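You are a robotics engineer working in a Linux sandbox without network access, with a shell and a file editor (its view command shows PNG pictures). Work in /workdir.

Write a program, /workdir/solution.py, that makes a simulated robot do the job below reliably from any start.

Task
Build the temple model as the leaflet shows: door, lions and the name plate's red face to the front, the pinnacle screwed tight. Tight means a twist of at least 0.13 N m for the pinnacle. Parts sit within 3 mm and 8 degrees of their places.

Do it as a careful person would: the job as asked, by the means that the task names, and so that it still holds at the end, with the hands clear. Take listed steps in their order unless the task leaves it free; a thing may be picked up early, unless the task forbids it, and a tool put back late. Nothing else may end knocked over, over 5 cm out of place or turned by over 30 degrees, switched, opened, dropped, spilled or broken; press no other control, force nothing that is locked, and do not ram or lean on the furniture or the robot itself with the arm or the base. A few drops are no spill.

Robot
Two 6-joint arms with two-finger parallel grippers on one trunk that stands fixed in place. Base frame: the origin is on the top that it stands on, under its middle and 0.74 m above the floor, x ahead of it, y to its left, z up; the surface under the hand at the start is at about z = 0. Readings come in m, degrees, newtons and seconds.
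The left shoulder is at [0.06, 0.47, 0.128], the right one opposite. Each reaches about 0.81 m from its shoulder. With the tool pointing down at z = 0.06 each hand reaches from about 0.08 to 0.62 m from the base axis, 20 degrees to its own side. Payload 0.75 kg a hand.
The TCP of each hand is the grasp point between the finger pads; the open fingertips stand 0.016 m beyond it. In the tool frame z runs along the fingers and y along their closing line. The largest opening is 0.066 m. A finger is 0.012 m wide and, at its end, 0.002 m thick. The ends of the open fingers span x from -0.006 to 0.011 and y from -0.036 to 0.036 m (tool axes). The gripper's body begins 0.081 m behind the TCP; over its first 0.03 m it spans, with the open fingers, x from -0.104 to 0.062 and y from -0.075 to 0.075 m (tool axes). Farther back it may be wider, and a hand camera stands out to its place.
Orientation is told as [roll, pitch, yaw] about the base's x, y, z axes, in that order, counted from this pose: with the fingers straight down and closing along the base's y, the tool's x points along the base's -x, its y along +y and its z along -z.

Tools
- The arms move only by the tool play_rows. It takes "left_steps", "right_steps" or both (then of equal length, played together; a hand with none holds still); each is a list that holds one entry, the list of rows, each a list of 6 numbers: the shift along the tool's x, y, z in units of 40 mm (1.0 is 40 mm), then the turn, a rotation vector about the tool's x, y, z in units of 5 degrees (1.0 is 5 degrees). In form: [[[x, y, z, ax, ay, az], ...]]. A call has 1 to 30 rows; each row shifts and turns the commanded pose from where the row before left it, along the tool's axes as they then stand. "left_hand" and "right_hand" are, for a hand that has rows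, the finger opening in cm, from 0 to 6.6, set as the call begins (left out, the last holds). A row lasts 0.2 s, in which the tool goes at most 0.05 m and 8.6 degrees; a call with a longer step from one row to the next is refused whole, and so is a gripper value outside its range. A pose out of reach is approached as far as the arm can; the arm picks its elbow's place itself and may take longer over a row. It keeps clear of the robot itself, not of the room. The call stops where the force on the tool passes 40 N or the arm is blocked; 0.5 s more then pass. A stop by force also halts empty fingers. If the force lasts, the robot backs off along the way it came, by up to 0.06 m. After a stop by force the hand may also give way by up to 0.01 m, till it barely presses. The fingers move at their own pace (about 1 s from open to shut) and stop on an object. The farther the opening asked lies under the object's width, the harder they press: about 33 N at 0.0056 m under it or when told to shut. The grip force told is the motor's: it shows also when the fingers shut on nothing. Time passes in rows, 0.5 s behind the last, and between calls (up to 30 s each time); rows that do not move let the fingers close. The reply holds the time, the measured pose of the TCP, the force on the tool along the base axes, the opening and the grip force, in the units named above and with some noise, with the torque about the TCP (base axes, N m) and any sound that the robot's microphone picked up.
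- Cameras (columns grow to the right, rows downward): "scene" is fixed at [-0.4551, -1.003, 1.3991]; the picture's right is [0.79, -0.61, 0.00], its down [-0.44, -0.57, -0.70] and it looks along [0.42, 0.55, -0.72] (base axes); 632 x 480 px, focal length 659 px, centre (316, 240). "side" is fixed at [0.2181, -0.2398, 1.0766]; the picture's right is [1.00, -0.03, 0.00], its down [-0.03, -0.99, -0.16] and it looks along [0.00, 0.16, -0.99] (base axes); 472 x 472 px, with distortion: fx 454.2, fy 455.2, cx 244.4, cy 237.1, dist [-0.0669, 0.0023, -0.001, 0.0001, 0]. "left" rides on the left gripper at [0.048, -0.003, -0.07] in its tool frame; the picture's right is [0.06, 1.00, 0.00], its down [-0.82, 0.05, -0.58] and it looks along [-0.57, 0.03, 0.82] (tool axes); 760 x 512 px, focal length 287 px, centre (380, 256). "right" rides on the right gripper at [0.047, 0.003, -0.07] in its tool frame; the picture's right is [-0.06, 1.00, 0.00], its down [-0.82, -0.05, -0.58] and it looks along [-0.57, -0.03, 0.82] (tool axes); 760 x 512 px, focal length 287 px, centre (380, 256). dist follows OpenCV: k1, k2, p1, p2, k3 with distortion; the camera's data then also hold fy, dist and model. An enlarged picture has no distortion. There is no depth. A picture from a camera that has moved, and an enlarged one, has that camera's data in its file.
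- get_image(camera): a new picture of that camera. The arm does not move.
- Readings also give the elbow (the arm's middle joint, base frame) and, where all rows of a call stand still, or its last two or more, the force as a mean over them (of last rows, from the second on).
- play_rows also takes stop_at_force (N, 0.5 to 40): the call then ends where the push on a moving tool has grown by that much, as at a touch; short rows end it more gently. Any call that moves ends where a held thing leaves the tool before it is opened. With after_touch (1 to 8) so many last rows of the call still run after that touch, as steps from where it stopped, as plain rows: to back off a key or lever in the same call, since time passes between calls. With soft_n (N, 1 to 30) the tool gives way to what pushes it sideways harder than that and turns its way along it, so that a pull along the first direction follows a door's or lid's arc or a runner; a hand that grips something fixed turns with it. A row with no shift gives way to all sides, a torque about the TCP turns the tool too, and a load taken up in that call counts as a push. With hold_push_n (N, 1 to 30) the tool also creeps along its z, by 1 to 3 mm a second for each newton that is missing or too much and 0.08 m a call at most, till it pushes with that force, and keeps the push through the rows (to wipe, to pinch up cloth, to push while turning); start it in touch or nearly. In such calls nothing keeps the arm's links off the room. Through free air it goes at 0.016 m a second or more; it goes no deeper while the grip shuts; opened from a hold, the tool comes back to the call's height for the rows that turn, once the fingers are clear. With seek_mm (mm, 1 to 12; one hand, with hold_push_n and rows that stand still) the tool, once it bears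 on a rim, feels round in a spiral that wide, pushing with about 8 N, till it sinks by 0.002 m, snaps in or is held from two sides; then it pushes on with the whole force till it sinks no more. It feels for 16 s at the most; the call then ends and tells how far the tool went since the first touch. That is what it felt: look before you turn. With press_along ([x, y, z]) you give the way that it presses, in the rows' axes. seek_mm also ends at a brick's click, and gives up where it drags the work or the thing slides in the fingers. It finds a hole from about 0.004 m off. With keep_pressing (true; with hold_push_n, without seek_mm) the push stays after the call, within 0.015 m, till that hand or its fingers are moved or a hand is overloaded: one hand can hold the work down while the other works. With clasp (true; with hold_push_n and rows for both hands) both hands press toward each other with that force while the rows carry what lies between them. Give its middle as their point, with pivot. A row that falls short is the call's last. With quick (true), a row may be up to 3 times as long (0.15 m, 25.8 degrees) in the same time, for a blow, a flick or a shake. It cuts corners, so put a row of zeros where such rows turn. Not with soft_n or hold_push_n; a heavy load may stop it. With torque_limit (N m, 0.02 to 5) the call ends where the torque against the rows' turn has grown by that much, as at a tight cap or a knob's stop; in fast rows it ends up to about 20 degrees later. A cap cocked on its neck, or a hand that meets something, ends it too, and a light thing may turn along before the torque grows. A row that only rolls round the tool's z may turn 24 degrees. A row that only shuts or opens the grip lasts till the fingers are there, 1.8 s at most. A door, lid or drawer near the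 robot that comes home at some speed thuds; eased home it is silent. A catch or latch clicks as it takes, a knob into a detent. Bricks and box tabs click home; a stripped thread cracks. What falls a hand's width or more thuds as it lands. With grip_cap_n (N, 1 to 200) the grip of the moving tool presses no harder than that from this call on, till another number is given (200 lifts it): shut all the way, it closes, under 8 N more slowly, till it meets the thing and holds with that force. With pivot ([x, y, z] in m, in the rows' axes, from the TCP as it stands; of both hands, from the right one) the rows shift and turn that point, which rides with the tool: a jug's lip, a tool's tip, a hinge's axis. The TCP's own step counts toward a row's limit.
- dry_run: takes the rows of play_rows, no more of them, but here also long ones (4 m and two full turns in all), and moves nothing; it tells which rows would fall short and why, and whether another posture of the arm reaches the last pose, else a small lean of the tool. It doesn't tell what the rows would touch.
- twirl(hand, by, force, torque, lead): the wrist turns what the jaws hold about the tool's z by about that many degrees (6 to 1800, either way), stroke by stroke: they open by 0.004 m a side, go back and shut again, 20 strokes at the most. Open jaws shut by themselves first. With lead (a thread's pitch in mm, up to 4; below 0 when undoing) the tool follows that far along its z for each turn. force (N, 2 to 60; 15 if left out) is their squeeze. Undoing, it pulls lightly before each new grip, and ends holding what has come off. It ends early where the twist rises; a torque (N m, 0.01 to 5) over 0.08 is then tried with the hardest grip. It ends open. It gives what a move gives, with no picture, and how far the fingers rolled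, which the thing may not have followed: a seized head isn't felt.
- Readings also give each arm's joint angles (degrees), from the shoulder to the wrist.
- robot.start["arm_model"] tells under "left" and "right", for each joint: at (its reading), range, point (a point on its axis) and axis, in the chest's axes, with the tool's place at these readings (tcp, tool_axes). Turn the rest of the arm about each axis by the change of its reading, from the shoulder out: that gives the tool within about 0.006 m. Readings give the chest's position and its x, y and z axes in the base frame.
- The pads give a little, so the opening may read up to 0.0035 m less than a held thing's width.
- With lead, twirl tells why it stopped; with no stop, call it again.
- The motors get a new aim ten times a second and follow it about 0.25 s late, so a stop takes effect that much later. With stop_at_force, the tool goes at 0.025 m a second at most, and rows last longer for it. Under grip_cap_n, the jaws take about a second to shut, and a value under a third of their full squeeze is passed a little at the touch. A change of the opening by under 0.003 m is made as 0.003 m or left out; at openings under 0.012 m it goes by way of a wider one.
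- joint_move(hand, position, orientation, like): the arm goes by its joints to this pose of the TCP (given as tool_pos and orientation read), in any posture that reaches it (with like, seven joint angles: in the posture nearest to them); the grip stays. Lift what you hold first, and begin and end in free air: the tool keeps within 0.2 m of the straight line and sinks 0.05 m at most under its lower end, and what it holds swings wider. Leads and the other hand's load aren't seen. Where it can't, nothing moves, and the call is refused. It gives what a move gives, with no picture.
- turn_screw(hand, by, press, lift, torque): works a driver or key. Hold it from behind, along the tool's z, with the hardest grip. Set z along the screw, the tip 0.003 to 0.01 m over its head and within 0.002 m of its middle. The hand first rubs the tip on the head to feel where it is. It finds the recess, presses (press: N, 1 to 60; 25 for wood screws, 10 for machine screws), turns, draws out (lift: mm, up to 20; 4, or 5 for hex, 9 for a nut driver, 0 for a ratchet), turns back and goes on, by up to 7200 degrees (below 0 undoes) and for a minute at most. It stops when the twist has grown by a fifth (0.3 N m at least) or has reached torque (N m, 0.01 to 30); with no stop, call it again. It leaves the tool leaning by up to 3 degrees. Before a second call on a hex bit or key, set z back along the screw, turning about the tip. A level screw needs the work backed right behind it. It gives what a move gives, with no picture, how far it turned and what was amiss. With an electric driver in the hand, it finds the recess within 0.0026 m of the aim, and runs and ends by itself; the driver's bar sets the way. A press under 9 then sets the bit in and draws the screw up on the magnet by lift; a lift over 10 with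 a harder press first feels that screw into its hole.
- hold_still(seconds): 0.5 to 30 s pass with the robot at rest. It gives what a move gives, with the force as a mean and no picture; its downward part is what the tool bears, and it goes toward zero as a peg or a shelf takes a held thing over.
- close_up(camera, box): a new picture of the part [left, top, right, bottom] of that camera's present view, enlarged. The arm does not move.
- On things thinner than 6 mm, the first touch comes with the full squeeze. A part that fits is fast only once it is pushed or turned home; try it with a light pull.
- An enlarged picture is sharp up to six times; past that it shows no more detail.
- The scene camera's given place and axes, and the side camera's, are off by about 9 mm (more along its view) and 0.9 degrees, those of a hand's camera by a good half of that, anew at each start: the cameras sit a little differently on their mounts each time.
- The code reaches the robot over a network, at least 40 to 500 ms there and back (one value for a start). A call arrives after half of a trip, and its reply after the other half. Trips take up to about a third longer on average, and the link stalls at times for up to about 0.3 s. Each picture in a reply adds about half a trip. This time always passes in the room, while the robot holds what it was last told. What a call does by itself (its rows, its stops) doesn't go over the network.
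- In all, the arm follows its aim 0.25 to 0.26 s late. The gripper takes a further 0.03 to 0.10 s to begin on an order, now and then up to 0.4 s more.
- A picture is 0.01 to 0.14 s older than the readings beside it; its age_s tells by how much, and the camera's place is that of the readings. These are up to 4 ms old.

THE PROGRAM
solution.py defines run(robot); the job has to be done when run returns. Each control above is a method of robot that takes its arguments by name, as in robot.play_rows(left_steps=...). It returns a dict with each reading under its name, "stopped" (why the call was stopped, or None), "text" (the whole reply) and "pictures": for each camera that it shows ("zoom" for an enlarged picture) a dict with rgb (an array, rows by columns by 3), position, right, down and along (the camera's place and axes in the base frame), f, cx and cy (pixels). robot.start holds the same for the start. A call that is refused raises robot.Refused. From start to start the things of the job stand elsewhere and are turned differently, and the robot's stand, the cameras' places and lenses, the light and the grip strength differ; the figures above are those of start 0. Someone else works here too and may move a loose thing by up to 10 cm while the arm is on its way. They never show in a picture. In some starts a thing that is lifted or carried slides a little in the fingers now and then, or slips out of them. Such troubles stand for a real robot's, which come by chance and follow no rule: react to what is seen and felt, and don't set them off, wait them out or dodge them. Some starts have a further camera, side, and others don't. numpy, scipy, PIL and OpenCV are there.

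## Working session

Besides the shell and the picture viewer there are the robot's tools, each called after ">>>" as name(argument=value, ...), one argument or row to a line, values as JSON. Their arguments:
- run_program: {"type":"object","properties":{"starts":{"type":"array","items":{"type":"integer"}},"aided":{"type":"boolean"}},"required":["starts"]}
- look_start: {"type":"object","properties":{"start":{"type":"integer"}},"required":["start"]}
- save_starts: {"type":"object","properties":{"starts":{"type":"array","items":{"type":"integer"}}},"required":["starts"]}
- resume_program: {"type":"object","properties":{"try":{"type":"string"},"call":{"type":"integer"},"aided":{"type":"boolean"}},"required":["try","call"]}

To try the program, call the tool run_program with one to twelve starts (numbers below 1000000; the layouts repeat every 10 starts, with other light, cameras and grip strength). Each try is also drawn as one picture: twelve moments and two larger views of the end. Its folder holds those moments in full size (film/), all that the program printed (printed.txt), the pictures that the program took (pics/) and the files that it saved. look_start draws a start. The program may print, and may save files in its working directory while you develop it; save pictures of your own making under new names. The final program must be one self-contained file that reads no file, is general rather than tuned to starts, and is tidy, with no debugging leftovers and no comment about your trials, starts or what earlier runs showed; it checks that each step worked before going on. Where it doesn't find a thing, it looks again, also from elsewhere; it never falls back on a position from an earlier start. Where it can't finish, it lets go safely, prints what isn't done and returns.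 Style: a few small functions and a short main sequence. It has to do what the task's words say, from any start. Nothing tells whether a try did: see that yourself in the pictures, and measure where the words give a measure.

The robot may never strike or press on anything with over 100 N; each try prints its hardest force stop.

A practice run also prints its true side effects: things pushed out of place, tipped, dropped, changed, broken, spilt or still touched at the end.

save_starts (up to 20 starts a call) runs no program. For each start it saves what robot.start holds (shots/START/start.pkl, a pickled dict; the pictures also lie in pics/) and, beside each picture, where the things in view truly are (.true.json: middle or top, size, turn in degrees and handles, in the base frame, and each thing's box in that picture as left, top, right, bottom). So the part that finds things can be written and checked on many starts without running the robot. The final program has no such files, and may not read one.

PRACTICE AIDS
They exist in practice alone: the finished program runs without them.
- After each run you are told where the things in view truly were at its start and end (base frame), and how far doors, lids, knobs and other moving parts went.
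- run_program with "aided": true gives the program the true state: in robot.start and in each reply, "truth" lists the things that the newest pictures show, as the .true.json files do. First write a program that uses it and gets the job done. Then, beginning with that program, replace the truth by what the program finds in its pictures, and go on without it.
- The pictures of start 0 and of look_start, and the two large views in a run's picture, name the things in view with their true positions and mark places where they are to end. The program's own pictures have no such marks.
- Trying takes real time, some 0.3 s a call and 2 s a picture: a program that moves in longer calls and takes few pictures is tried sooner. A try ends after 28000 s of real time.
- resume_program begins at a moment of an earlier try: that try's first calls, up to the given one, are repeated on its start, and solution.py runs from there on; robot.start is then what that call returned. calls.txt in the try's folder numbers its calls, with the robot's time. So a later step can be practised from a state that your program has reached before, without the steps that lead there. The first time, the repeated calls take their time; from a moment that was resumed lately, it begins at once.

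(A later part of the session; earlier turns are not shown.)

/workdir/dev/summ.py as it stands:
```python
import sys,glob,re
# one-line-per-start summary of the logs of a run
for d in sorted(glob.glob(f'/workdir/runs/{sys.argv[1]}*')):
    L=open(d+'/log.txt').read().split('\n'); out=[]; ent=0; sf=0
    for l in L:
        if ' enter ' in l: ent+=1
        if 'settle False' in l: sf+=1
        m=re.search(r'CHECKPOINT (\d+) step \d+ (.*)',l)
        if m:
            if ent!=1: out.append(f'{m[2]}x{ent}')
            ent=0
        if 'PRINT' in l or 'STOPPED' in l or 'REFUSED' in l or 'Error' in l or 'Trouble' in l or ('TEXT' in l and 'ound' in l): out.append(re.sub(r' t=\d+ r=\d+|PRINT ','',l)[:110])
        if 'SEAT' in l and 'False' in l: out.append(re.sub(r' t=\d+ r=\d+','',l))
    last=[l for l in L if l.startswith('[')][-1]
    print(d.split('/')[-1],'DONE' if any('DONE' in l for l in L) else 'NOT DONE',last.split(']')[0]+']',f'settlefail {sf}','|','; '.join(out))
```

>>> run_program(
  starts=[80,81,82,83,84,85,86,87,88,89,93,96],
)

```text
start 80: the program ran to its end; ended at 1216 s after 712 calls; force stops 0; side effects: none; picture: runs/030_start80/film.png
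truly, at the start (base frame, m): stair middle [0.176, 0.106, 0.025], turned -74.0 degrees; guardian lion middle [0.292, 0.137, 0.025], turned -24.0 degrees; guardian lion middle [0.174, 0.184, 0.025], turned -53.0 degrees; little stupa middle [0.524, 0.204, 0.025], turned -70.0 degrees; little stupa middle [0.075, 0.014, 0.025], turned 23.0 degrees; name plate middle [0.468, 0.092, 0.02], turned -97.0 degrees; ground storey middle [0.381, 0.11, 0.041], turned -17.0 degrees; large roof middle [0.182, -0.268, 0.015], turned -105.0 degrees; middle storey middle [0.304, 0.198, 0.03], turned -52.0 degrees; middle roof middle [0.403, -0.248, 0.013], turned -85.0 degrees; top storey middle [0.109, -0.064, 0.032], turned 96.0 degrees; small roof middle [0.365, -0.427, 0.013], turned 147.0 degrees; lotus ring middle [0.442, -0.16, 0.004], turned 136.0 degrees; pinnacle middle [0.264, -0.385, 0.02], turned -120.0 degrees; temple base middle [0.278, -0.05, 0.033], turned -90.0 degrees; slotted block middle [0.468, 0.092, 0.007], turned -97.0 degrees
truly, at the end (base frame, m): stair middle [0.249, -0.051, 0.037], turned -90.0 degrees; guardian lion middle [0.214, -0.012, 0.037], turned -90.0 degrees; guardian lion middle [0.214, -0.09, 0.037], turned -90.0 degrees; little stupa middle [0.215, -0.134, 0.037], turned 180.0 degrees; little stupa middle [0.215, 0.032, 0.037], turned 90.0 degrees; name plate middle [0.179, -0.051, 0.024], turned -90.0 degrees; ground storey middle [0.315, -0.051, 0.095], turned -93.0 degrees; large roof middle [0.315, -0.051, 0.111], turned 177.0 degrees; middle storey middle [0.315, -0.051, 0.155], turned -180.0 degrees; middle roof middle [0.315, -0.051, 0.16], turned 179.0 degrees; top storey middle [0.315, -0.051, 0.205], turned 0.0 degrees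; small roof middle [0.315, -0.052, 0.207], turned -92.0 degrees; lotus ring middle [0.314, -0.051, 0.224], turned 126.0 degrees; pinnacle middle [0.315, -0.051, 0.248], turned -150.0 degrees; hand bell middle [0.61, -0.62, 0.068], turned -125.0 degrees; timber offcut middle [0.61, 0.53, 0.018], turned -55.0 degrees
the turning was stopped

start 81: the program ran to its end; ended at 1376 s after 643 calls; force stops 0; side effects: none; picture: runs/030_start81/film.png
truly, at the start (base frame, m): stair middle [0.326, 0.087, 0.025], turned -86.0 degrees; guardian lion middle [0.151, 0.063, 0.025], turned -149.0 degrees; guardian lion middle [0.256, 0.079, 0.025], turned -114.0 degrees; little stupa middle [0.479, 0.178, 0.025], turned -60.0 degrees; little stupa middle [0.491, 0.004, 0.025], turned -11.0 degrees; name plate middle [0.396, 0.136, 0.02], turned -107.0 degrees; ground storey middle [0.144, -0.125, 0.041], turned -5.0 degrees; large roof middle [0.254, -0.353, 0.015], turned 176.0 degrees; middle storey middle [0.403, 0.26, 0.03], turned 112.0 degrees; middle roof middle [0.391, -0.355, 0.013], turned -88.0 degrees; top storey middle [0.413, 0.048, 0.032], turned -62.0 degrees; small roof middle [0.553, -0.526, 0.013], turned 123.0 degrees; lotus ring middle [0.354, -0.47, 0.004], turned 103.0 degrees; pinnacle middle [0.303, -0.506, 0.009], turned 116.0 degrees; temple base middle [0.328, -0.15, 0.033], turned -90.0 degrees; leaflet middle [0.619, -0.23, 0.133], turned -90.0 degrees
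truly, at the end (base frame, m): stair middle [0.299, -0.149, 0.037], turned -90.0 degrees; guardian lion middle [0.264, -0.188, 0.037], turned -90.0 degrees; guardian lion middle [0.264, -0.11, 0.037], turned -90.0 degrees; little stupa middle [0.264, -0.232, 0.037], turned 0.0 degrees; little stupa middle [0.264, -0.067, 0.037], turned -90.0 degrees; name plate middle [0.228, -0.15, 0.024], turned -90.0 degrees; ground storey middle [0.365, -0.15, 0.095], turned -92.0 degrees; large roof middle [0.365, -0.15, 0.111], turned 87.0 degrees; middle storey middle [0.365, -0.15, 0.155], turned 90.0 degrees; middle roof middle [0.365, -0.15, 0.16], turned -92.0 degrees; top storey middle [0.365, -0.149, 0.205], turned -88.0 degrees; small roof middle [0.365, -0.149, 0.207], turned 90.0 degrees; lotus ring middle [0.365, -0.15, 0.224], turned 104.0 degrees; pinnacle middle [0.365, -0.149, 0.248], turned 178.0 degrees; timber offcut middle [0.66, 0.43, 0.018], turned -55.0 degrees

start 82: the program ran to its end; ended at 917 s after 461 calls; force stops 0; side effects: none; picture: runs/030_start82/film.png
truly, at the start (base frame, m): stair middle [0.368, 0.041, 0.025], turned -83.0 degrees; guardian lion middle [0.171, 0.042, 0.025], turned -90.0 degrees; guardian lion middle [0.256, 0.142, 0.025], turned -122.0 degrees; little stupa middle [0.453, 0.117, 0.025], turned 179.0 degrees; little stupa middle [0.614, 0.089, 0.025], turned 4.0 degrees; name plate middle [0.519, 0.08, 0.02], turned -66.0 degrees; ground storey middle [0.061, -0.1, 0.041], turned -81.0 degrees; large roof middle [0.272, -0.354, 0.015], turned -88.0 degrees; middle storey middle [0.343, 0.196, 0.03], turned -107.0 degrees; middle roof middle [0.442, -0.325, 0.013], turned -91.0 degrees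; top storey middle [0.061, 0.097, 0.032], turned -26.0 degrees; small roof middle [0.441, -0.46, 0.013], turned -45.0 degrees; lotus ring middle [0.088, -0.212, 0.004], turned 40.0 degrees; pinnacle middle [0.332, -0.512, 0.008], turned 55.0 degrees; slotted block middle [0.519, 0.08, 0.007], turned -66.0 degrees; temple base middle [0.328, -0.15, 0.033], turned -90.0 degrees
truly, at the end (base frame, m): stair middle [0.299, -0.149, 0.037], turned -90.0 degrees; guardian lion middle [0.264, -0.11, 0.037], turned -90.0 degrees; guardian lion middle [0.264, -0.188, 0.037], turned -90.0 degrees; little stupa middle [0.264, -0.066, 0.037], turned -90.0 degrees; little stupa middle [0.263, -0.232, 0.037], turned 0.0 degrees; name plate middle [0.228, -0.149, 0.024], turned -90.0 degrees; ground storey middle [0.365, -0.15, 0.095], turned -90.0 degrees; large roof middle [0.365, -0.15, 0.111], turned -90.0 degrees; middle storey middle [0.364, -0.15, 0.155], turned 180.0 degrees; middle roof middle [0.364, -0.15, 0.16], turned -91.0 degrees; top storey middle [0.364, -0.15, 0.205], turned -91.0 degrees; small roof middle [0.363, -0.151, 0.208], turned -91.0 degrees; lotus ring middle [0.095, -0.259, 0.004], turned 39.0 degrees; pinnacle middle [0.332, -0.512, 0.008], turned 55.0 degrees
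the lotus ring slipped out of the fingers
the lotus ring can't be taken where it is
the lotus ring can't be taken where it is
the lotus ring can't be taken where it is
the lotus ring can't be taken where it is
the lotus ring can't be taken where it is
the lotus ring can't be taken where it is
the lotus ring can't be taken where it is

start 83: the program ran to its end; ended at 1209 s after 636 calls; force stops 0; side effects: none; picture: runs/030_start83/film.png
truly, at the start (base frame, m): stair middle [0.126, -0.061, 0.025], turned -69.0 degrees; guardian lion middle [0.142, 0.003, 0.025], turned 26.0 degrees; guardian lion middle [0.221, 0.185, 0.025], turned 166.0 degrees; little stupa middle [0.534, 0.113, 0.025], turned -129.0 degrees; little stupa middle [0.504, 0.243, 0.025], turned -139.0 degrees; name plate middle [0.596, -0.007, 0.02], turned -77.0 degrees; ground storey middle [0.337, 0.035, 0.041], turned -95.0 degrees; large roof middle [0.28, -0.368, 0.015], turned -88.0 degrees; middle storey middle [0.237, 0.099, 0.03], turned -99.0 degrees; middle roof middle [0.442, -0.349, 0.013], turned -150.0 degrees; top storey middle [0.404, 0.085, 0.032], turned 112.0 degrees; small roof middle [0.462, -0.542, 0.013], turned -161.0 degrees; lotus ring middle [0.198, -0.461, 0.004], turned 92.0 degrees; pinnacle middle [0.126, -0.342, 0.02], turned -92.0 degrees; temple base middle [0.329, -0.15, 0.033], turned -90.0 degrees; timber offcut middle [0.66, 0.43, 0.018], turned -55.0 degrees
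truly, at the end (base frame, m): stair middle [0.299, -0.149, 0.037], turned -90.0 degrees; guardian lion middle [0.264, -0.11, 0.037], turned -90.0 degrees; guardian lion middle [0.264, -0.188, 0.037], turned -90.0 degrees; little stupa middle [0.264, -0.067, 0.037], turned 180.0 degrees; little stupa middle [0.264, -0.233, 0.037], turned -90.0 degrees; name plate middle [0.228, -0.15, 0.024], turned -90.0 degrees; ground storey middle [0.365, -0.15, 0.095], turned -93.0 degrees; large roof middle [0.365, -0.149, 0.111], turned -3.0 degrees; middle storey middle [0.365, -0.15, 0.155], turned -92.0 degrees; middle roof middle [0.365, -0.15, 0.16], turned 177.0 degrees; top storey middle [0.365, -0.15, 0.205], turned 90.0 degrees; small roof middle [0.364, -0.149, 0.207], turned 180.0 degrees; lotus ring middle [0.365, -0.149, 0.224], turned -66.0 degrees; pinnacle middle [0.365, -0.15, 0.248], turned 88.0 degrees; timber offcut middle [0.66, 0.43, 0.018], turned -55.0 degrees

start 84: the program ran to its end; ended at 1297 s after 755 calls; force stops 0; side effects: none; picture: runs/030_start84/film.png
truly, at the start (base frame, m): stair middle [0.148, -0.046, 0.025], turned -118.0 degrees; guardian lion middle [0.353, 0.061, 0.025], turned -36.0 degrees; guardian lion middle [0.28, 0.138, 0.025], turned -110.0 degrees; little stupa middle [0.138, -0.169, 0.025], turned -134.0 degrees; little stupa middle [0.328, 0.177, 0.025], turned -75.0 degrees; name plate middle [0.524, 0.032, 0.02], turned -119.0 degrees; ground storey middle [0.407, 0.217, 0.041], turned -39.0 degrees; large roof middle [0.234, -0.364, 0.015], turned -96.0 degrees; middle storey middle [0.519, 0.141, 0.03], turned 123.0 degrees; middle roof middle [0.351, -0.599, 0.013], turned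 -96.0 degrees; top storey middle [0.232, 0.076, 0.032], turned -94.0 degrees; small roof middle [0.389, -0.358, 0.013], turned -15.0 degrees; lotus ring middle [0.465, -0.509, 0.004], turned -70.0 degrees; pinnacle middle [0.188, -0.509, 0.02], turned -123.0 degrees; temple base middle [0.328, -0.15, 0.033], turned -90.0 degrees; slotted block middle [0.524, 0.032, 0.007], turned -119.0 degrees
truly, at the end (base frame, m): stair middle [0.299, -0.151, 0.037], turned -90.0 degrees; guardian lion middle [0.264, -0.113, 0.037], turned -90.0 degrees; guardian lion middle [0.265, -0.19, 0.037], turned -90.0 degrees; little stupa middle [0.264, -0.069, 0.037], turned -90.0 degrees; little stupa middle [0.264, -0.234, 0.037], turned 0.0 degrees; name plate middle [0.229, -0.152, 0.024], turned -90.0 degrees; ground storey middle [0.365, -0.151, 0.095], turned -93.0 degrees; large roof middle [0.366, -0.152, 0.111], turned 177.0 degrees; middle storey middle [0.365, -0.152, 0.155], turned 87.0 degrees; middle roof middle [0.365, -0.151, 0.16], turned 176.0 degrees; top storey middle [0.365, -0.152, 0.205], turned 179.0 degrees; small roof middle [0.364, -0.152, 0.207], turned -90.0 degrees; lotus ring middle [0.364, -0.152, 0.224], turned -73.0 degrees; pinnacle middle [0.365, -0.152, 0.248], turned 72.0 degrees; timber offcut middle [0.66, 0.43, 0.018], turned -55.0 degrees
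the fingers don't hold the pinnacle
the turning was stopped

start 85: the program ran to its end; ended at 1430 s after 799 calls; force stops 0; side effects: none; picture: runs/030_start85/film.png
truly, at the start (base frame, m): stair middle [0.139, -0.007, 0.025], turned -93.0 degrees; guardian lion middle [0.138, 0.105, 0.025], turned -85.0 degrees; guardian lion middle [0.331, 0.23, 0.025], turned 57.0 degrees; little stupa middle [0.153, -0.093, 0.025], turned 138.0 degrees; little stupa middle [0.253, 0.152, 0.025], turned 111.0 degrees; name plate middle [0.483, 0.122, 0.02], turned -73.0 degrees; ground storey middle [0.472, 0.238, 0.041], turned 139.0 degrees; large roof middle [0.28, -0.251, 0.015], turned -92.0 degrees; middle storey middle [0.408, 0.141, 0.03], turned 29.0 degrees; middle roof middle [0.425, -0.26, 0.013], turned -75.0 degrees; top storey middle [0.255, 0.247, 0.032], turned -140.0 degrees; small roof middle [0.143, -0.242, 0.013], turned -80.0 degrees; lotus ring middle [0.446, -0.441, 0.004], turned 106.0 degrees; pinnacle middle [0.146, -0.372, 0.02], turned -93.0 degrees; temple base middle [0.328, -0.05, 0.033], turned -90.0 degrees; slotted block middle [0.483, 0.122, 0.007], turned -73.0 degrees
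truly, at the end (base frame, m): stair middle [0.299, -0.05, 0.037], turned -90.0 degrees; guardian lion middle [0.265, -0.011, 0.037], turned -90.0 degrees; guardian lion middle [0.265, -0.09, 0.037], turned -90.0 degrees; little stupa middle [0.265, -0.133, 0.037], turned 180.0 degrees; little stupa middle [0.265, 0.033, 0.037], turned -179.0 degrees; name plate middle [0.228, -0.049, 0.024], turned -90.0 degrees; ground storey middle [0.365, -0.05, 0.095], turned -90.0 degrees; large roof middle [0.365, -0.051, 0.111], turned 89.0 degrees; middle storey middle [0.365, -0.05, 0.155], turned -87.0 degrees; middle roof middle [0.365, -0.05, 0.16], turned -177.0 degrees; top storey middle [0.365, -0.05, 0.205], turned 96.0 degrees; small roof middle [0.365, -0.05, 0.207], turned 90.0 degrees; lotus ring middle [0.365, -0.05, 0.224], turned -163.0 degrees; pinnacle middle [0.365, -0.05, 0.248], turned 30.0 degrees; timber offcut middle [0.66, 0.53, 0.018], turned -55.0 degrees; hand bell middle [0.66, -0.62, 0.068], turned -125.0 degrees
the lotus ring is not where it was

start 86: the program ran to its end; ended at 1279 s after 634 calls; force stops 0; side effects: none; picture: runs/030_start86/film.png
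truly, at the start (base frame, m): stair middle [0.244, 0.015, 0.025], turned -89.0 degrees; guardian lion middle [0.361, 0.044, 0.025], turned -78.0 degrees; guardian lion middle [0.133, 0.073, 0.025], turned -130.0 degrees; little stupa middle [0.525, 0.209, 0.025], turned 100.0 degrees; little stupa middle [0.484, -0.052, 0.025], turned -101.0 degrees; name plate middle [0.526, 0.046, 0.02], turned -88.0 degrees; ground storey middle [0.497, 0.14, 0.041], turned -26.0 degrees; large roof middle [0.247, -0.372, 0.015], turned 92.0 degrees; middle storey middle [0.309, 0.207, 0.03], turned 164.0 degrees; middle roof middle [0.407, -0.398, 0.013], turned -153.0 degrees; top storey middle [0.162, -0.099, 0.032], turned -120.0 degrees; small roof middle [0.294, -0.572, 0.013], turned -6.0 degrees; lotus ring middle [0.45, -0.514, 0.004], turned 35.0 degrees; pinnacle middle [0.204, -0.485, 0.02], turned -124.0 degrees; temple base middle [0.328, -0.15, 0.033], turned -90.0 degrees; slotted block middle [0.526, 0.046, 0.007], turned -88.0 degrees
truly, at the end (base frame, m): stair middle [0.299, -0.15, 0.037], turned -90.0 degrees; guardian lion middle [0.264, -0.112, 0.037], turned -90.0 degrees; guardian lion middle [0.264, -0.189, 0.037], turned -90.0 degrees; little stupa middle [0.264, -0.234, 0.037], turned -180.0 degrees; little stupa middle [0.264, -0.068, 0.037], turned 90.0 degrees; name plate middle [0.229, -0.15, 0.024], turned -90.0 degrees; ground storey middle [0.365, -0.15, 0.095], turned -93.0 degrees; large roof middle [0.365, -0.151, 0.111], turned 87.0 degrees; middle storey middle [0.365, -0.151, 0.155], turned 89.0 degrees; middle roof middle [0.365, -0.151, 0.16], turned 178.0 degrees; top storey middle [0.366, -0.15, 0.205], turned -180.0 degrees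; small roof middle [0.365, -0.151, 0.207], turned -90.0 degrees; lotus ring middle [0.365, -0.151, 0.224], turned 35.0 degrees; pinnacle middle [0.366, -0.15, 0.248], turned 6.0 degrees

start 87: the program ran to its end; ended at 707 s after 322 calls; force stops 0; side effects: none; picture: runs/030_start87/film.png
truly, at the start (base frame, m): stair middle [0.257, 0.095, 0.025], turned -92.0 degrees; guardian lion middle [0.135, 0.075, 0.025], turned -103.0 degrees; guardian lion middle [0.347, 0.123, 0.025], turned -27.0 degrees; little stupa middle [0.416, 0.134, 0.025], turned 113.0 degrees; little stupa middle [0.298, 0.165, 0.025], turned 174.0 degrees; name plate middle [0.524, 0.177, 0.02], turned -94.0 degrees; ground storey middle [0.65, 0.172, 0.041], turned -15.0 degrees; large roof middle [0.05, -0.191, 0.015], turned 20.0 degrees; middle storey middle [0.06, 0.143, 0.03], turned -18.0 degrees; middle roof middle [0.271, -0.263, 0.013], turned 54.0 degrees; top storey middle [0.424, 0.257, 0.032], turned -108.0 degrees; small roof middle [0.404, -0.433, 0.013], turned 29.0 degrees; lotus ring middle [0.221, -0.431, 0.004], turned 125.0 degrees; pinnacle middle [0.274, -0.417, 0.02], turned -102.0 degrees; temple base middle [0.328, -0.05, 0.033], turned -90.0 degrees; slotted block middle [0.524, 0.177, 0.007], turned -94.0 degrees
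truly, at the end (base frame, m): stair middle [0.298, -0.05, 0.037], turned -90.0 degrees; guardian lion middle [0.264, -0.011, 0.037], turned -90.0 degrees; guardian lion middle [0.264, -0.09, 0.037], turned -90.0 degrees; little stupa middle [0.264, -0.134, 0.037], turned 0.0 degrees; little stupa middle [0.264, 0.032, 0.037], turned 0.0 degrees; name plate middle [0.229, -0.051, 0.024], turned -90.0 degrees; ground storey middle [0.721, 0.218, 0.041], turned -16.0 degrees; large roof middle [0.05, -0.191, 0.015], turned 20.0 degrees; middle storey middle [0.06, 0.143, 0.03], turned -18.0 degrees; middle roof middle [0.271, -0.263, 0.013], turned 54.0 degrees; top storey middle [0.424, 0.257, 0.032], turned -108.0 degrees; small roof middle [0.404, -0.433, 0.013], turned 29.0 degrees; lotus ring middle [0.221, -0.431, 0.004], turned 125.0 degrees; pinnacle middle [0.274, -0.417, 0.02], turned -102.0 degrees; hand bell middle [0.66, -0.62, 0.068], turned -125.0 degrees; timber offcut middle [0.66, 0.53, 0.018], turned -55.0 degrees
the front of the ground storey can't be made out
the front of the ground storey can't be made out
the front of the ground storey can't be made out
the front of the ground storey can't be made out
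the front of the ground storey can't be made out
the front of the ground storey can't be made out
the front of the ground storey can't be made out
the front of the ground storey can't be made out

start 88: the program ran to its end; ended at 1128 s after 618 calls; force stops 0; side effects: none; picture: runs/030_start88/film.png
truly, at the start (base frame, m): stair middle [0.108, -0.09, 0.025], turned -71.0 degrees; guardian lion middle [0.186, 0.072, 0.025], turned -32.0 degrees; guardian lion middle [0.221, 0.186, 0.025], turned -140.0 degrees; little stupa middle [0.487, -0.101, 0.025], turned 125.0 degrees; little stupa middle [0.44, 0.13, 0.025], turned 36.0 degrees; name plate middle [0.405, 0.022, 0.02], turned -94.0 degrees; ground storey middle [0.325, 0.065, 0.041], turned -73.0 degrees; large roof middle [0.248, -0.341, 0.015], turned -87.0 degrees; middle storey middle [0.377, 0.163, 0.03], turned -128.0 degrees; middle roof middle [0.45, -0.34, 0.013], turned -95.0 degrees; top storey middle [0.142, -0.008, 0.032], turned -54.0 degrees; small roof middle [0.428, -0.5, 0.013], turned 22.0 degrees; lotus ring middle [0.2, -0.472, 0.004], turned -95.0 degrees; pinnacle middle [0.338, -0.487, 0.02], turned -67.0 degrees; temple base middle [0.328, -0.15, 0.033], turned -90.0 degrees; timber offcut middle [0.66, 0.43, 0.018], turned -55.0 degrees
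truly, at the end (base frame, m): stair middle [0.299, -0.15, 0.037], turned -90.0 degrees; guardian lion middle [0.264, -0.111, 0.037], turned -90.0 degrees; guardian lion middle [0.264, -0.189, 0.037], turned -90.0 degrees; little stupa middle [0.264, -0.067, 0.037], turned 0.0 degrees; little stupa middle [0.264, -0.233, 0.037], turned 90.0 degrees; name plate middle [0.229, -0.151, 0.024], turned -90.0 degrees; ground storey middle [0.365, -0.15, 0.095], turned -92.0 degrees; large roof middle [0.365, -0.15, 0.111], turned -2.0 degrees; middle storey middle [0.365, -0.15, 0.155], turned -178.0 degrees; middle roof middle [0.365, -0.15, 0.16], turned 179.0 degrees; top storey middle [0.365, -0.15, 0.205], turned -86.0 degrees; small roof middle [0.365, -0.15, 0.207], turned 0.0 degrees; lotus ring middle [0.365, -0.15, 0.224], turned 79.0 degrees; pinnacle middle [0.365, -0.15, 0.248], turned 179.0 degrees

start 89: the program ran to its end; ended at 1453 s after 755 calls; force stops 0; side effects: none; picture: runs/030_start89/film.png
truly, at the start (base frame, m): stair middle [0.279, 0.114, 0.025], turned -77.0 degrees; guardian lion middle [0.278, 0.171, 0.025], turned -51.0 degrees; guardian lion middle [0.164, 0.234, 0.025], turned -110.0 degrees; little stupa middle [0.396, 0.166, 0.025], turned -45.0 degrees; little stupa middle [0.49, 0.079, 0.025], turned -26.0 degrees; name plate middle [0.505, 0.168, 0.02], turned -100.0 degrees; ground storey middle [0.404, 0.236, 0.041], turned 159.0 degrees; large roof middle [0.272, -0.257, 0.015], turned -96.0 degrees; middle storey middle [0.126, 0.039, 0.03], turned 100.0 degrees; middle roof middle [0.432, -0.282, 0.013], turned -126.0 degrees; top storey middle [0.144, 0.157, 0.032], turned -144.0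 degrees; small roof middle [0.342, -0.422, 0.013], turned -31.0 degrees; lotus ring middle [0.125, -0.336, 0.004], turned -61.0 degrees; pinnacle middle [0.232, -0.382, 0.008], turned -152.0 degrees; temple base middle [0.328, -0.05, 0.033], turned -90.0 degrees; slotted block middle [0.505, 0.168, 0.007], turned -100.0 degrees
truly, at the end (base frame, m): stair middle [0.299, -0.051, 0.037], turned -90.0 degrees; guardian lion middle [0.265, -0.012, 0.037], turned -90.0 degrees; guardian lion middle [0.264, -0.09, 0.037], turned -90.0 degrees; little stupa middle [0.264, 0.032, 0.037], turned 180.0 degrees; little stupa middle [0.264, -0.134, 0.037], turned 0.0 degrees; name plate middle [0.227, -0.05, 0.024], turned -90.0 degrees; ground storey middle [0.365, -0.05, 0.095], turned -93.0 degrees; large roof middle [0.365, -0.051, 0.111], turned 87.0 degrees; middle storey middle [0.365, -0.05, 0.155], turned -93.0 degrees; middle roof middle [0.366, -0.05, 0.16], turned 87.0 degrees; top storey middle [0.365, -0.05, 0.205], turned 89.0 degrees; small roof middle [0.365, -0.05, 0.207], turned -1.0 degrees; lotus ring middle [0.365, -0.05, 0.224], turned 138.0 degrees; pinnacle middle [0.365, -0.05, 0.248], turned -141.0 degrees; timber offcut middle [0.66, 0.53, 0.018], turned -55.0 degrees; hand bell middle [0.66, -0.62, 0.068], turned -125.0 degrees
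the fingers don't hold the pinnacle

start 93: the program ran to its end; ended at 1283 s after 641 calls; force stops 0; side effects: none; picture: runs/030_start93/film.png
truly, at the start (base frame, m): stair middle [0.126, -0.061, 0.025], turned -69.0 degrees; guardian lion middle [0.142, 0.003, 0.025], turned 26.0 degrees; guardian lion middle [0.221, 0.185, 0.025], turned 166.0 degrees; little stupa middle [0.534, 0.113, 0.025], turned -129.0 degrees; little stupa middle [0.504, 0.243, 0.025], turned -139.0 degrees; name plate middle [0.596, -0.007, 0.02], turned -77.0 degrees; ground storey middle [0.337, 0.035, 0.041], turned -95.0 degrees; large roof middle [0.28, -0.368, 0.015], turned -88.0 degrees; middle storey middle [0.237, 0.099, 0.03], turned -99.0 degrees; middle roof middle [0.442, -0.349, 0.013], turned -150.0 degrees; top storey middle [0.404, 0.085, 0.032], turned 112.0 degrees; small roof middle [0.462, -0.542, 0.013], turned -161.0 degrees; lotus ring middle [0.198, -0.461, 0.004], turned 92.0 degrees; pinnacle middle [0.126, -0.342, 0.02], turned -92.0 degrees; temple base middle [0.328, -0.15, 0.033], turned -90.0 degrees; slotted block middle [0.596, -0.007, 0.007], turned -77.0 degrees
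truly, at the end (base frame, m): stair middle [0.299, -0.149, 0.037], turned -90.0 degrees; guardian lion middle [0.265, -0.11, 0.037], turned -90.0 degrees; guardian lion middle [0.265, -0.188, 0.037], turned -90.0 degrees; little stupa middle [0.264, -0.067, 0.037], turned 180.0 degrees; little stupa middle [0.264, -0.232, 0.037], turned -90.0 degrees; name plate middle [0.229, -0.149, 0.024], turned -90.0 degrees; ground storey middle [0.365, -0.15, 0.095], turned -92.0 degrees; large roof middle [0.366, -0.15, 0.111], turned -93.0 degrees; middle storey middle [0.365, -0.15, 0.155], turned 90.0 degrees; middle roof middle [0.366, -0.15, 0.16], turned 179.0 degrees; top storey middle [0.365, -0.15, 0.205], turned 94.0 degrees; small roof middle [0.365, -0.15, 0.207], turned 179.0 degrees; lotus ring middle [0.365, -0.149, 0.224], turned -120.0 degrees; pinnacle middle [0.365, -0.15, 0.248], turned -12.0 degrees; timber offcut middle [0.66, 0.43, 0.018], turned -55.0 degrees

start 96: the program ran to its end; ended at 1135 s after 655 calls; force stops 0; side effects: none; picture: runs/030_start96/film.png
truly, at the start (base frame, m): stair middle [0.244, 0.015, 0.025], turned -89.0 degrees; guardian lion middle [0.361, 0.044, 0.025], turned -78.0 degrees; guardian lion middle [0.133, 0.073, 0.025], turned -130.0 degrees; little stupa middle [0.525, 0.209, 0.025], turned 100.0 degrees; little stupa middle [0.484, -0.052, 0.025], turned -101.0 degrees; name plate middle [0.526, 0.046, 0.02], turned -88.0 degrees; ground storey middle [0.497, 0.14, 0.041], turned -26.0 degrees; large roof middle [0.247, -0.372, 0.015], turned 92.0 degrees; middle storey middle [0.309, 0.207, 0.03], turned 164.0 degrees; middle roof middle [0.407, -0.398, 0.013], turned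 -153.0 degrees; top storey middle [0.162, -0.099, 0.032], turned -120.0 degrees; small roof middle [0.294, -0.572, 0.013], turned -6.0 degrees; lotus ring middle [0.45, -0.514, 0.004], turned 35.0 degrees; pinnacle middle [0.204, -0.485, 0.02], turned -124.0 degrees; slotted block middle [0.526, 0.046, 0.007], turned -88.0 degrees; temple base middle [0.328, -0.15, 0.033], turned -90.0 degrees
truly, at the end (base frame, m): stair middle [0.299, -0.151, 0.037], turned -90.0 degrees; guardian lion middle [0.264, -0.113, 0.037], turned -90.0 degrees; guardian lion middle [0.264, -0.19, 0.037], turned -90.0 degrees; little stupa middle [0.264, -0.234, 0.037], turned -180.0 degrees; little stupa middle [0.264, -0.068, 0.037], turned 90.0 degrees; name plate middle [0.228, -0.151, 0.024], turned -90.0 degrees; ground storey middle [0.365, -0.151, 0.095], turned -92.0 degrees; large roof middle [0.366, -0.151, 0.111], turned 87.0 degrees; middle storey middle [0.365, -0.151, 0.155], turned 90.0 degrees; middle roof middle [0.366, -0.151, 0.16], turned 178.0 degrees; top storey middle [0.366, -0.151, 0.205], turned -179.0 degrees; small roof middle [0.366, -0.151, 0.207], turned -90.0 degrees; lotus ring middle [0.365, -0.151, 0.224], turned 34.0 degrees; pinnacle middle [0.366, -0.151, 0.248], turned 172.0 degrees
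```

```bash
cd /workdir/dev; python summ.py 030 | cut -c1-420; for s in 80 84 89; do echo == $s; sed -n '/CHECKPOINT.*step 13/,$p' ../runs/030_start$s/log.txt | grep -E "wind|PRINT|STOP|SEAT|settle F|grip 0|EXTRA" | sed 's/ t=[0-9]* r=[0-9]*//; s/  */ /g' | cut -c1-150 | tail -28; done
```

```text
030_start80 DONE [712 t=1216 r=1525] settlefail 11 | stupax2; [674] STOPPED play_rows stopped in row 4 (right hand): the held thing left the tool; the commanded pose is now; [680] the turning was stopped
030_start81 DONE [643 t=1376 r=1587] settlefail 3 | 
030_start82 NOT DONE [461 t=916 r=1023] settlefail 1 | name platex2; [424] STOPPED play_rows stopped in row 7 (right hand): the held thing left the tool; the commanded pose is now; [425] the lotus ring slipped out of the fingers; [446] the lotus ring can't be taken where it is; [448] the lotus ring can't be taken where it is; [450] the lotus ring can't be taken where it is; [452] the lotus ring can't be taken where i
030_start83 DONE [636 t=1209 r=1482] settlefail 1 | top storeyx2
030_start84 DONE [755 t=1297 r=1546] settlefail 5 | lionx2; pinnaclex2; [701] the fingers don't hold the pinnacle; [714] STOPPED play_rows stopped in row 4 (right hand): the held thing left the tool; the commanded pose is now; [720] the turning was stopped
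030_start85 DONE [799 t=1430 r=1721] settlefail 11 | stupax2; top storeyx7; [520] the lotus ring is not where it was; lotus ringx5
030_start86 DONE [634 t=1279 r=1493] settlefail 5 | 
030_start87 NOT DONE [322 t=707 r=775] settlefail 1 | [246] the front of the ground storey can't be made out; [257] the front of the ground storey can't be made out; [267] the front of the ground storey can't be made out; [278] the front of the ground storey can't be made out; [289] the front of the ground storey can't be made out; [299] the front of the ground storey can't be made out; [309] the front of the ground 
030_start88 DONE [618 t=1128 r=1366] settlefail 1 | 
030_start89 DONE [755 t=1453 r=1671] settlefail 13 | stupax2; top storeyx3; [534] the fingers don't hold the pinnacle
030_start93 DONE [641 t=1283 r=1509] settlefail 2 | stupax2; top storeyx2
030_start96 DONE [655 t=1135 r=1376] settlefail 4 | lionx2
== 80
[517] grip 0 -> 21.6 32.6
[525] wind (np.float64(73.69983020430145), False) 0 [0. 0.07 0.07 0.1 0.03 0.06 0.08 0.07 0.03] [-0.96 0.59 -1.15] []
[531] grip 0 -> 21.6 33.3
[540] wind (np.float64(83.90303863305652), False) 0 [0.06 0.08 0.07 0.03 0.09 0.1 0.07 0.08 0.09 0.07 0.05 0.04 0.08] [-1.56 0.66 0.47] []
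[552] settle False 10 [ 0.91 0.45 -0.1 0.18 0.26 -0.05]
[553] grip 0 -> 22.700000000000003 33.0
[562] wind (np.float64(87.01193646268587), False) 0 [0.07 0.03 0.09 0.1 0.07 0.08 0.09 0.07 0.05 0.04 0.08 0.04 0.03 0.07 0.1 0.11 0.07 0.06 0.01 0.04
[574] settle False 10 [ 0.17 0.11 0.62 0.04 0.55 -0.34]
[575] grip 0 -> 21.2 33.2
[583] wind (np.float64(83.72642515653317), False) 0 [0.04 0.08 0.04 0.03 0.07 0.1 0.11 0.07 0.06 0.01 0.04 0.07 0.03 0.06 0.05 0.03 0.04 0.05 0.04] [-
[595] settle False 10 [ 0.52 0.18 -2.15 0.26 0.62 -0.28]
[596] grip 0 -> 22.700000000000003 32.9
[605] wind (np.float64(85.2758203394182), False) 0 [0.06 0.01 0.04 0.07 0.03 0.06 0.05 0.03 0.04 0.05 0.04 0.06 0.06 0.04 0.08 0.08 0.07 0.07 0.08 0.0
[608] grip 0 -> 21.2 33.5
[617] wind (np.float64(88.60818019250212), False) 0 [0.07 0.06 0.09 0.1 0.04 0.06 0.04 0.03 0.05 0.07] [-0.83 0.61 -0.57] []
[621] grip 0 -> 22.700000000000003 33.5
[630] wind (np.float64(88.35912577439512), False) 0 [0.05 0.07 0.07 0.04 0.07 0.08 0.09 0.03 0.06 0.05 0.07] [-0.23 1.25 -0.75] []
[638] grip 0 -> 21.2 33.1
[646] wind (np.float64(80.8972566478712), False) 0 [0.08 0.09 0.03 0.06 0.05 0.07 0.05 0.04 0.04 0.05 0.02 0.08 0.05 0.05] [-0.76 0.69 -0.45] []
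[650] grip 0 -> 22.3 33.0
[658] wind (np.float64(86.46352749887515), False) 0 [0.05 0.05 0.03 0.08 0.02 0.03 0.07 0. 0.06 0.08] [-1.17 1.14 -0.03] []
[663] grip 0 -> 22.700000000000003 32.8
[674] STOPPED play_rows stopped in row 4 (right hand): the held thing left the tool; the commanded pose is now the measured one
[680] PRINT the turning was stopped
[693] grip 0 -> 22.700000000000003 33.1
[698] wind (np.float64(-18.974370775871563), True) 0 [0. 0.26 0.13 0.2 0.28 0.31] [ 0.2 0.9 -0.84] []
[710] SEAT pinnacle True []
== 84
[557] grip 0 -> 21.5 24.1
[565] wind (np.float64(79.90830637479408), False) 0 [0. 0.03 0.09 0.07 0.06 0.07 0.04 0.05 0.05] [-0.61 1.52 -0.56] []
[574] grip 0 -> 21.8 24.2
[582] wind (np.float64(83.67749005983318), False) 0 [ 0.09 0.07 0.06 0.07 0.04 0.05 0.05 0.04 0.05 0.06 -0. 0.03 0.05 0.09 0.04] [-2.21 1.2 0.02] []
[586] grip 0 -> 22.8 23.8
[594] wind (np.float64(80.25007677039937), False) 0 [0.09 0.04 0.04 0.11 0.02 0.05 0.06 0.04 0.05 0.04] [-1.03 1.53 -0.36] []
[604] grip 0 -> 21.5 23.5
[612] wind (np.float64(87.68164959410619), False) 0 [0.04 0.11 0.02 0.05 0.06 0.04 0.05 0.04 0.08 0.03 0.06 0.01 0.01 0.04 0.06 0.1 ] [-1.36 1.63 0.04
[624] settle False 10 [ 0.94 -0.12 1.6 0.35 0.12 -0.01]
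[625] grip 0 -> 22.8 24.0
[633] wind (np.float64(81.87572415654377), False) 0 [0.04 0.05 0.04 0.08 0.03 0.06 0.01 0.01 0.04 0.06 0.1 0.04 0.05 0.03 0.04 0.06 0.02 0.05 0.06] [-
[637] grip 0 -> 21.5 24.1
[645] wind (np.float64(77.83599918126897), False) 0 [0.05 0.06 0.07 0.02 0.05 0.08 0.04 0.05 0.06 0.06] [-1.89 1.52 -0.37] []
[652] grip 0 -> 21.8 24.2
[660] wind (np.float64(91.45859236334897), False) 0 [0.08 0.04 0.05 0.06 0.06 0.03 0.03 0.04 0.04 0.02 0.03 0.04 0.05] [-1.35 2.36 -0.35] []
[663] grip 0 -> 21.8 24.2
[671] wind (np.float64(86.60626125546685), False) 0 [0.05 0.02 0.05 0.03 0.04 0.02 0.07 0.05 0.02] [-1.45 2.02 -0.26] []
[675] grip 0 -> 21.8 24.3
[683] wind (np.float64(86.51185677058189), False) 0 [0.05 0.02 0.03 0.06 0.04 0.02 0.07 0.03 0.07 0.05] [-1.77 2.14 0.34] []
[687] grip 0 -> 22.4 24.0
[701] PRINT the fingers don't hold the pinnacle
[709] grip 0 -> 22.1 23.7
[714] STOPPED play_rows stopped in row 4 (right hand): the held thing left the tool; the commanded pose is now the measured one
[720] PRINT the turning was stopped
[737] settle False 10 [-0.27 -0.64 -0.19 1.17 0.69 -0.09]
[738] grip 0 -> 22.8 23.8
[741] wind (np.float64(-25.704768918151554), True) 0 [0. 0.08 0.31 0.28] [-0.14 0.85 -0.63] []
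[753] SEAT pinnacle True []
== 89
[558] wind (np.float64(68.54120491278411), False) 8 [0. 0.08 0.04 0.06 0.08 0.06 0.08 0.09] [-1.36 0.18 5.08] []
[570] settle False 10 [ 0.05 0.07 -1.74 -1.64 0.88 0.98]
[571] grip 0 -> 21.3 32.6
[579] wind (np.float64(72.49203327785811), False) 8 [0. 0.08 0.04 0.06 0.08 0.06 0.08 0.09 0.05 0.06 0.02 0.1 0.09 0.09 0.09 0.06] [-1.08 -0.15 0.49] 
[591] settle False 10 [ 1.86 0.8 -1.89 -1.05 0.81 1.12]
[592] grip 0 -> 21.6 32.9
[599] wind (np.float64(73.8732025186525), False) 8 [0.06 0.08 0.09 0.05 0.06 0.02 0.1 0.09 0.09 0.09 0.06 0.05 0. 0.02 0.07 0.04 0.1 0.05] [-1.57 0.63
[611] settle False 10 [-0.34 0.09 -2.21 -1.52 1.36 1.23]
[612] grip 0 -> 21.6 32.9
[620] wind (np.float64(68.30030878973054), False) 8 [0.09 0.09 0.09 0.06 0.05 0. 0.02 0.07 0.04 0.1 0.05 0.06 0.1 0.08 0.09 0.1 0.07 0.09 0.1 ] [-0.92
[632] settle False 10 [ 1.3 1.36 -5.41 -1.36 1. 1.15]
[633] grip 0 -> 21.9 32.8
[641] wind (np.float64(71.5850111930835), False) 8 [0.04 0.1 0.05 0.06 0.1 0.08 0.09 0.1 0.07 0.09 0.1 0.11 0.05 0.07 0.07 0.05 0.05 0.09 0.1 ] [-1.67
[653] settle False 10 [-0.25 -0.48 -2.69 -1.43 1.4 1.21]
[654] grip 0 -> 22.5 32.8
[662] wind (np.float64(79.22541844177357), False) 8 [0.07 0.09 0.1 0.11 0.05 0.07 0.07 0.05 0.05 0.09 0.1 0.06 0.06 0.07 0.07 0.09 0.06 0.03 0.04] [-1
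[671] grip 0 -> 21.6 33.1
[678] wind (np.float64(68.45504337832682), False) 8 [0.06 0.07 0.07 0.09 0.06 0.03 0.04 0.06 0.05 0.04 0.07 0.06 0.08 0.05] [-2.06 0.95 -0.17] []
[690] grip 0 -> 21.3 33.4
[697] wind (np.float64(66.43311341520274), False) 8 [0.06 0.03 0.04 0.06 0.05 0.04 0.07 0.06 0.08 0.05 0.06 0.02 0.04 0.11 0.07 0.07 0.05] [-1.18 0.73
[701] grip 0 -> 22.5 32.7
[708] wind (np.float64(68.76685015513155), False) 8 [0.07 0.05 0.03 0.05 0.04 0.06 0.07 0.08 0.08] [-1.53 0.66 0.42] []
[715] grip 0 -> 22.8 33.1
[722] wind (np.float64(64.49989954192391), False) 8 [0.04 0.06 0.07 0.08 0.08 0.05 0.07 0.06 0.08 0.05 0.04 0.13] [-0.98 1.23 -0.36] []
[734] settle False 10 [-0.34 -0.55 3.45 -0.63 0.37 0.73]
[735] grip 0 -> 22.2 32.7
[743] wind (np.float64(21.944376481492395), True) 8 [0.06 0.07 0.08 0.08 0.05 0.07 0.06 0.08 0.05 0.04 0.13 0.02 0.19 0.25 0.24 0.12 0.11 0.5 0.42] [-
[754] SEAT pinnacle True []
```

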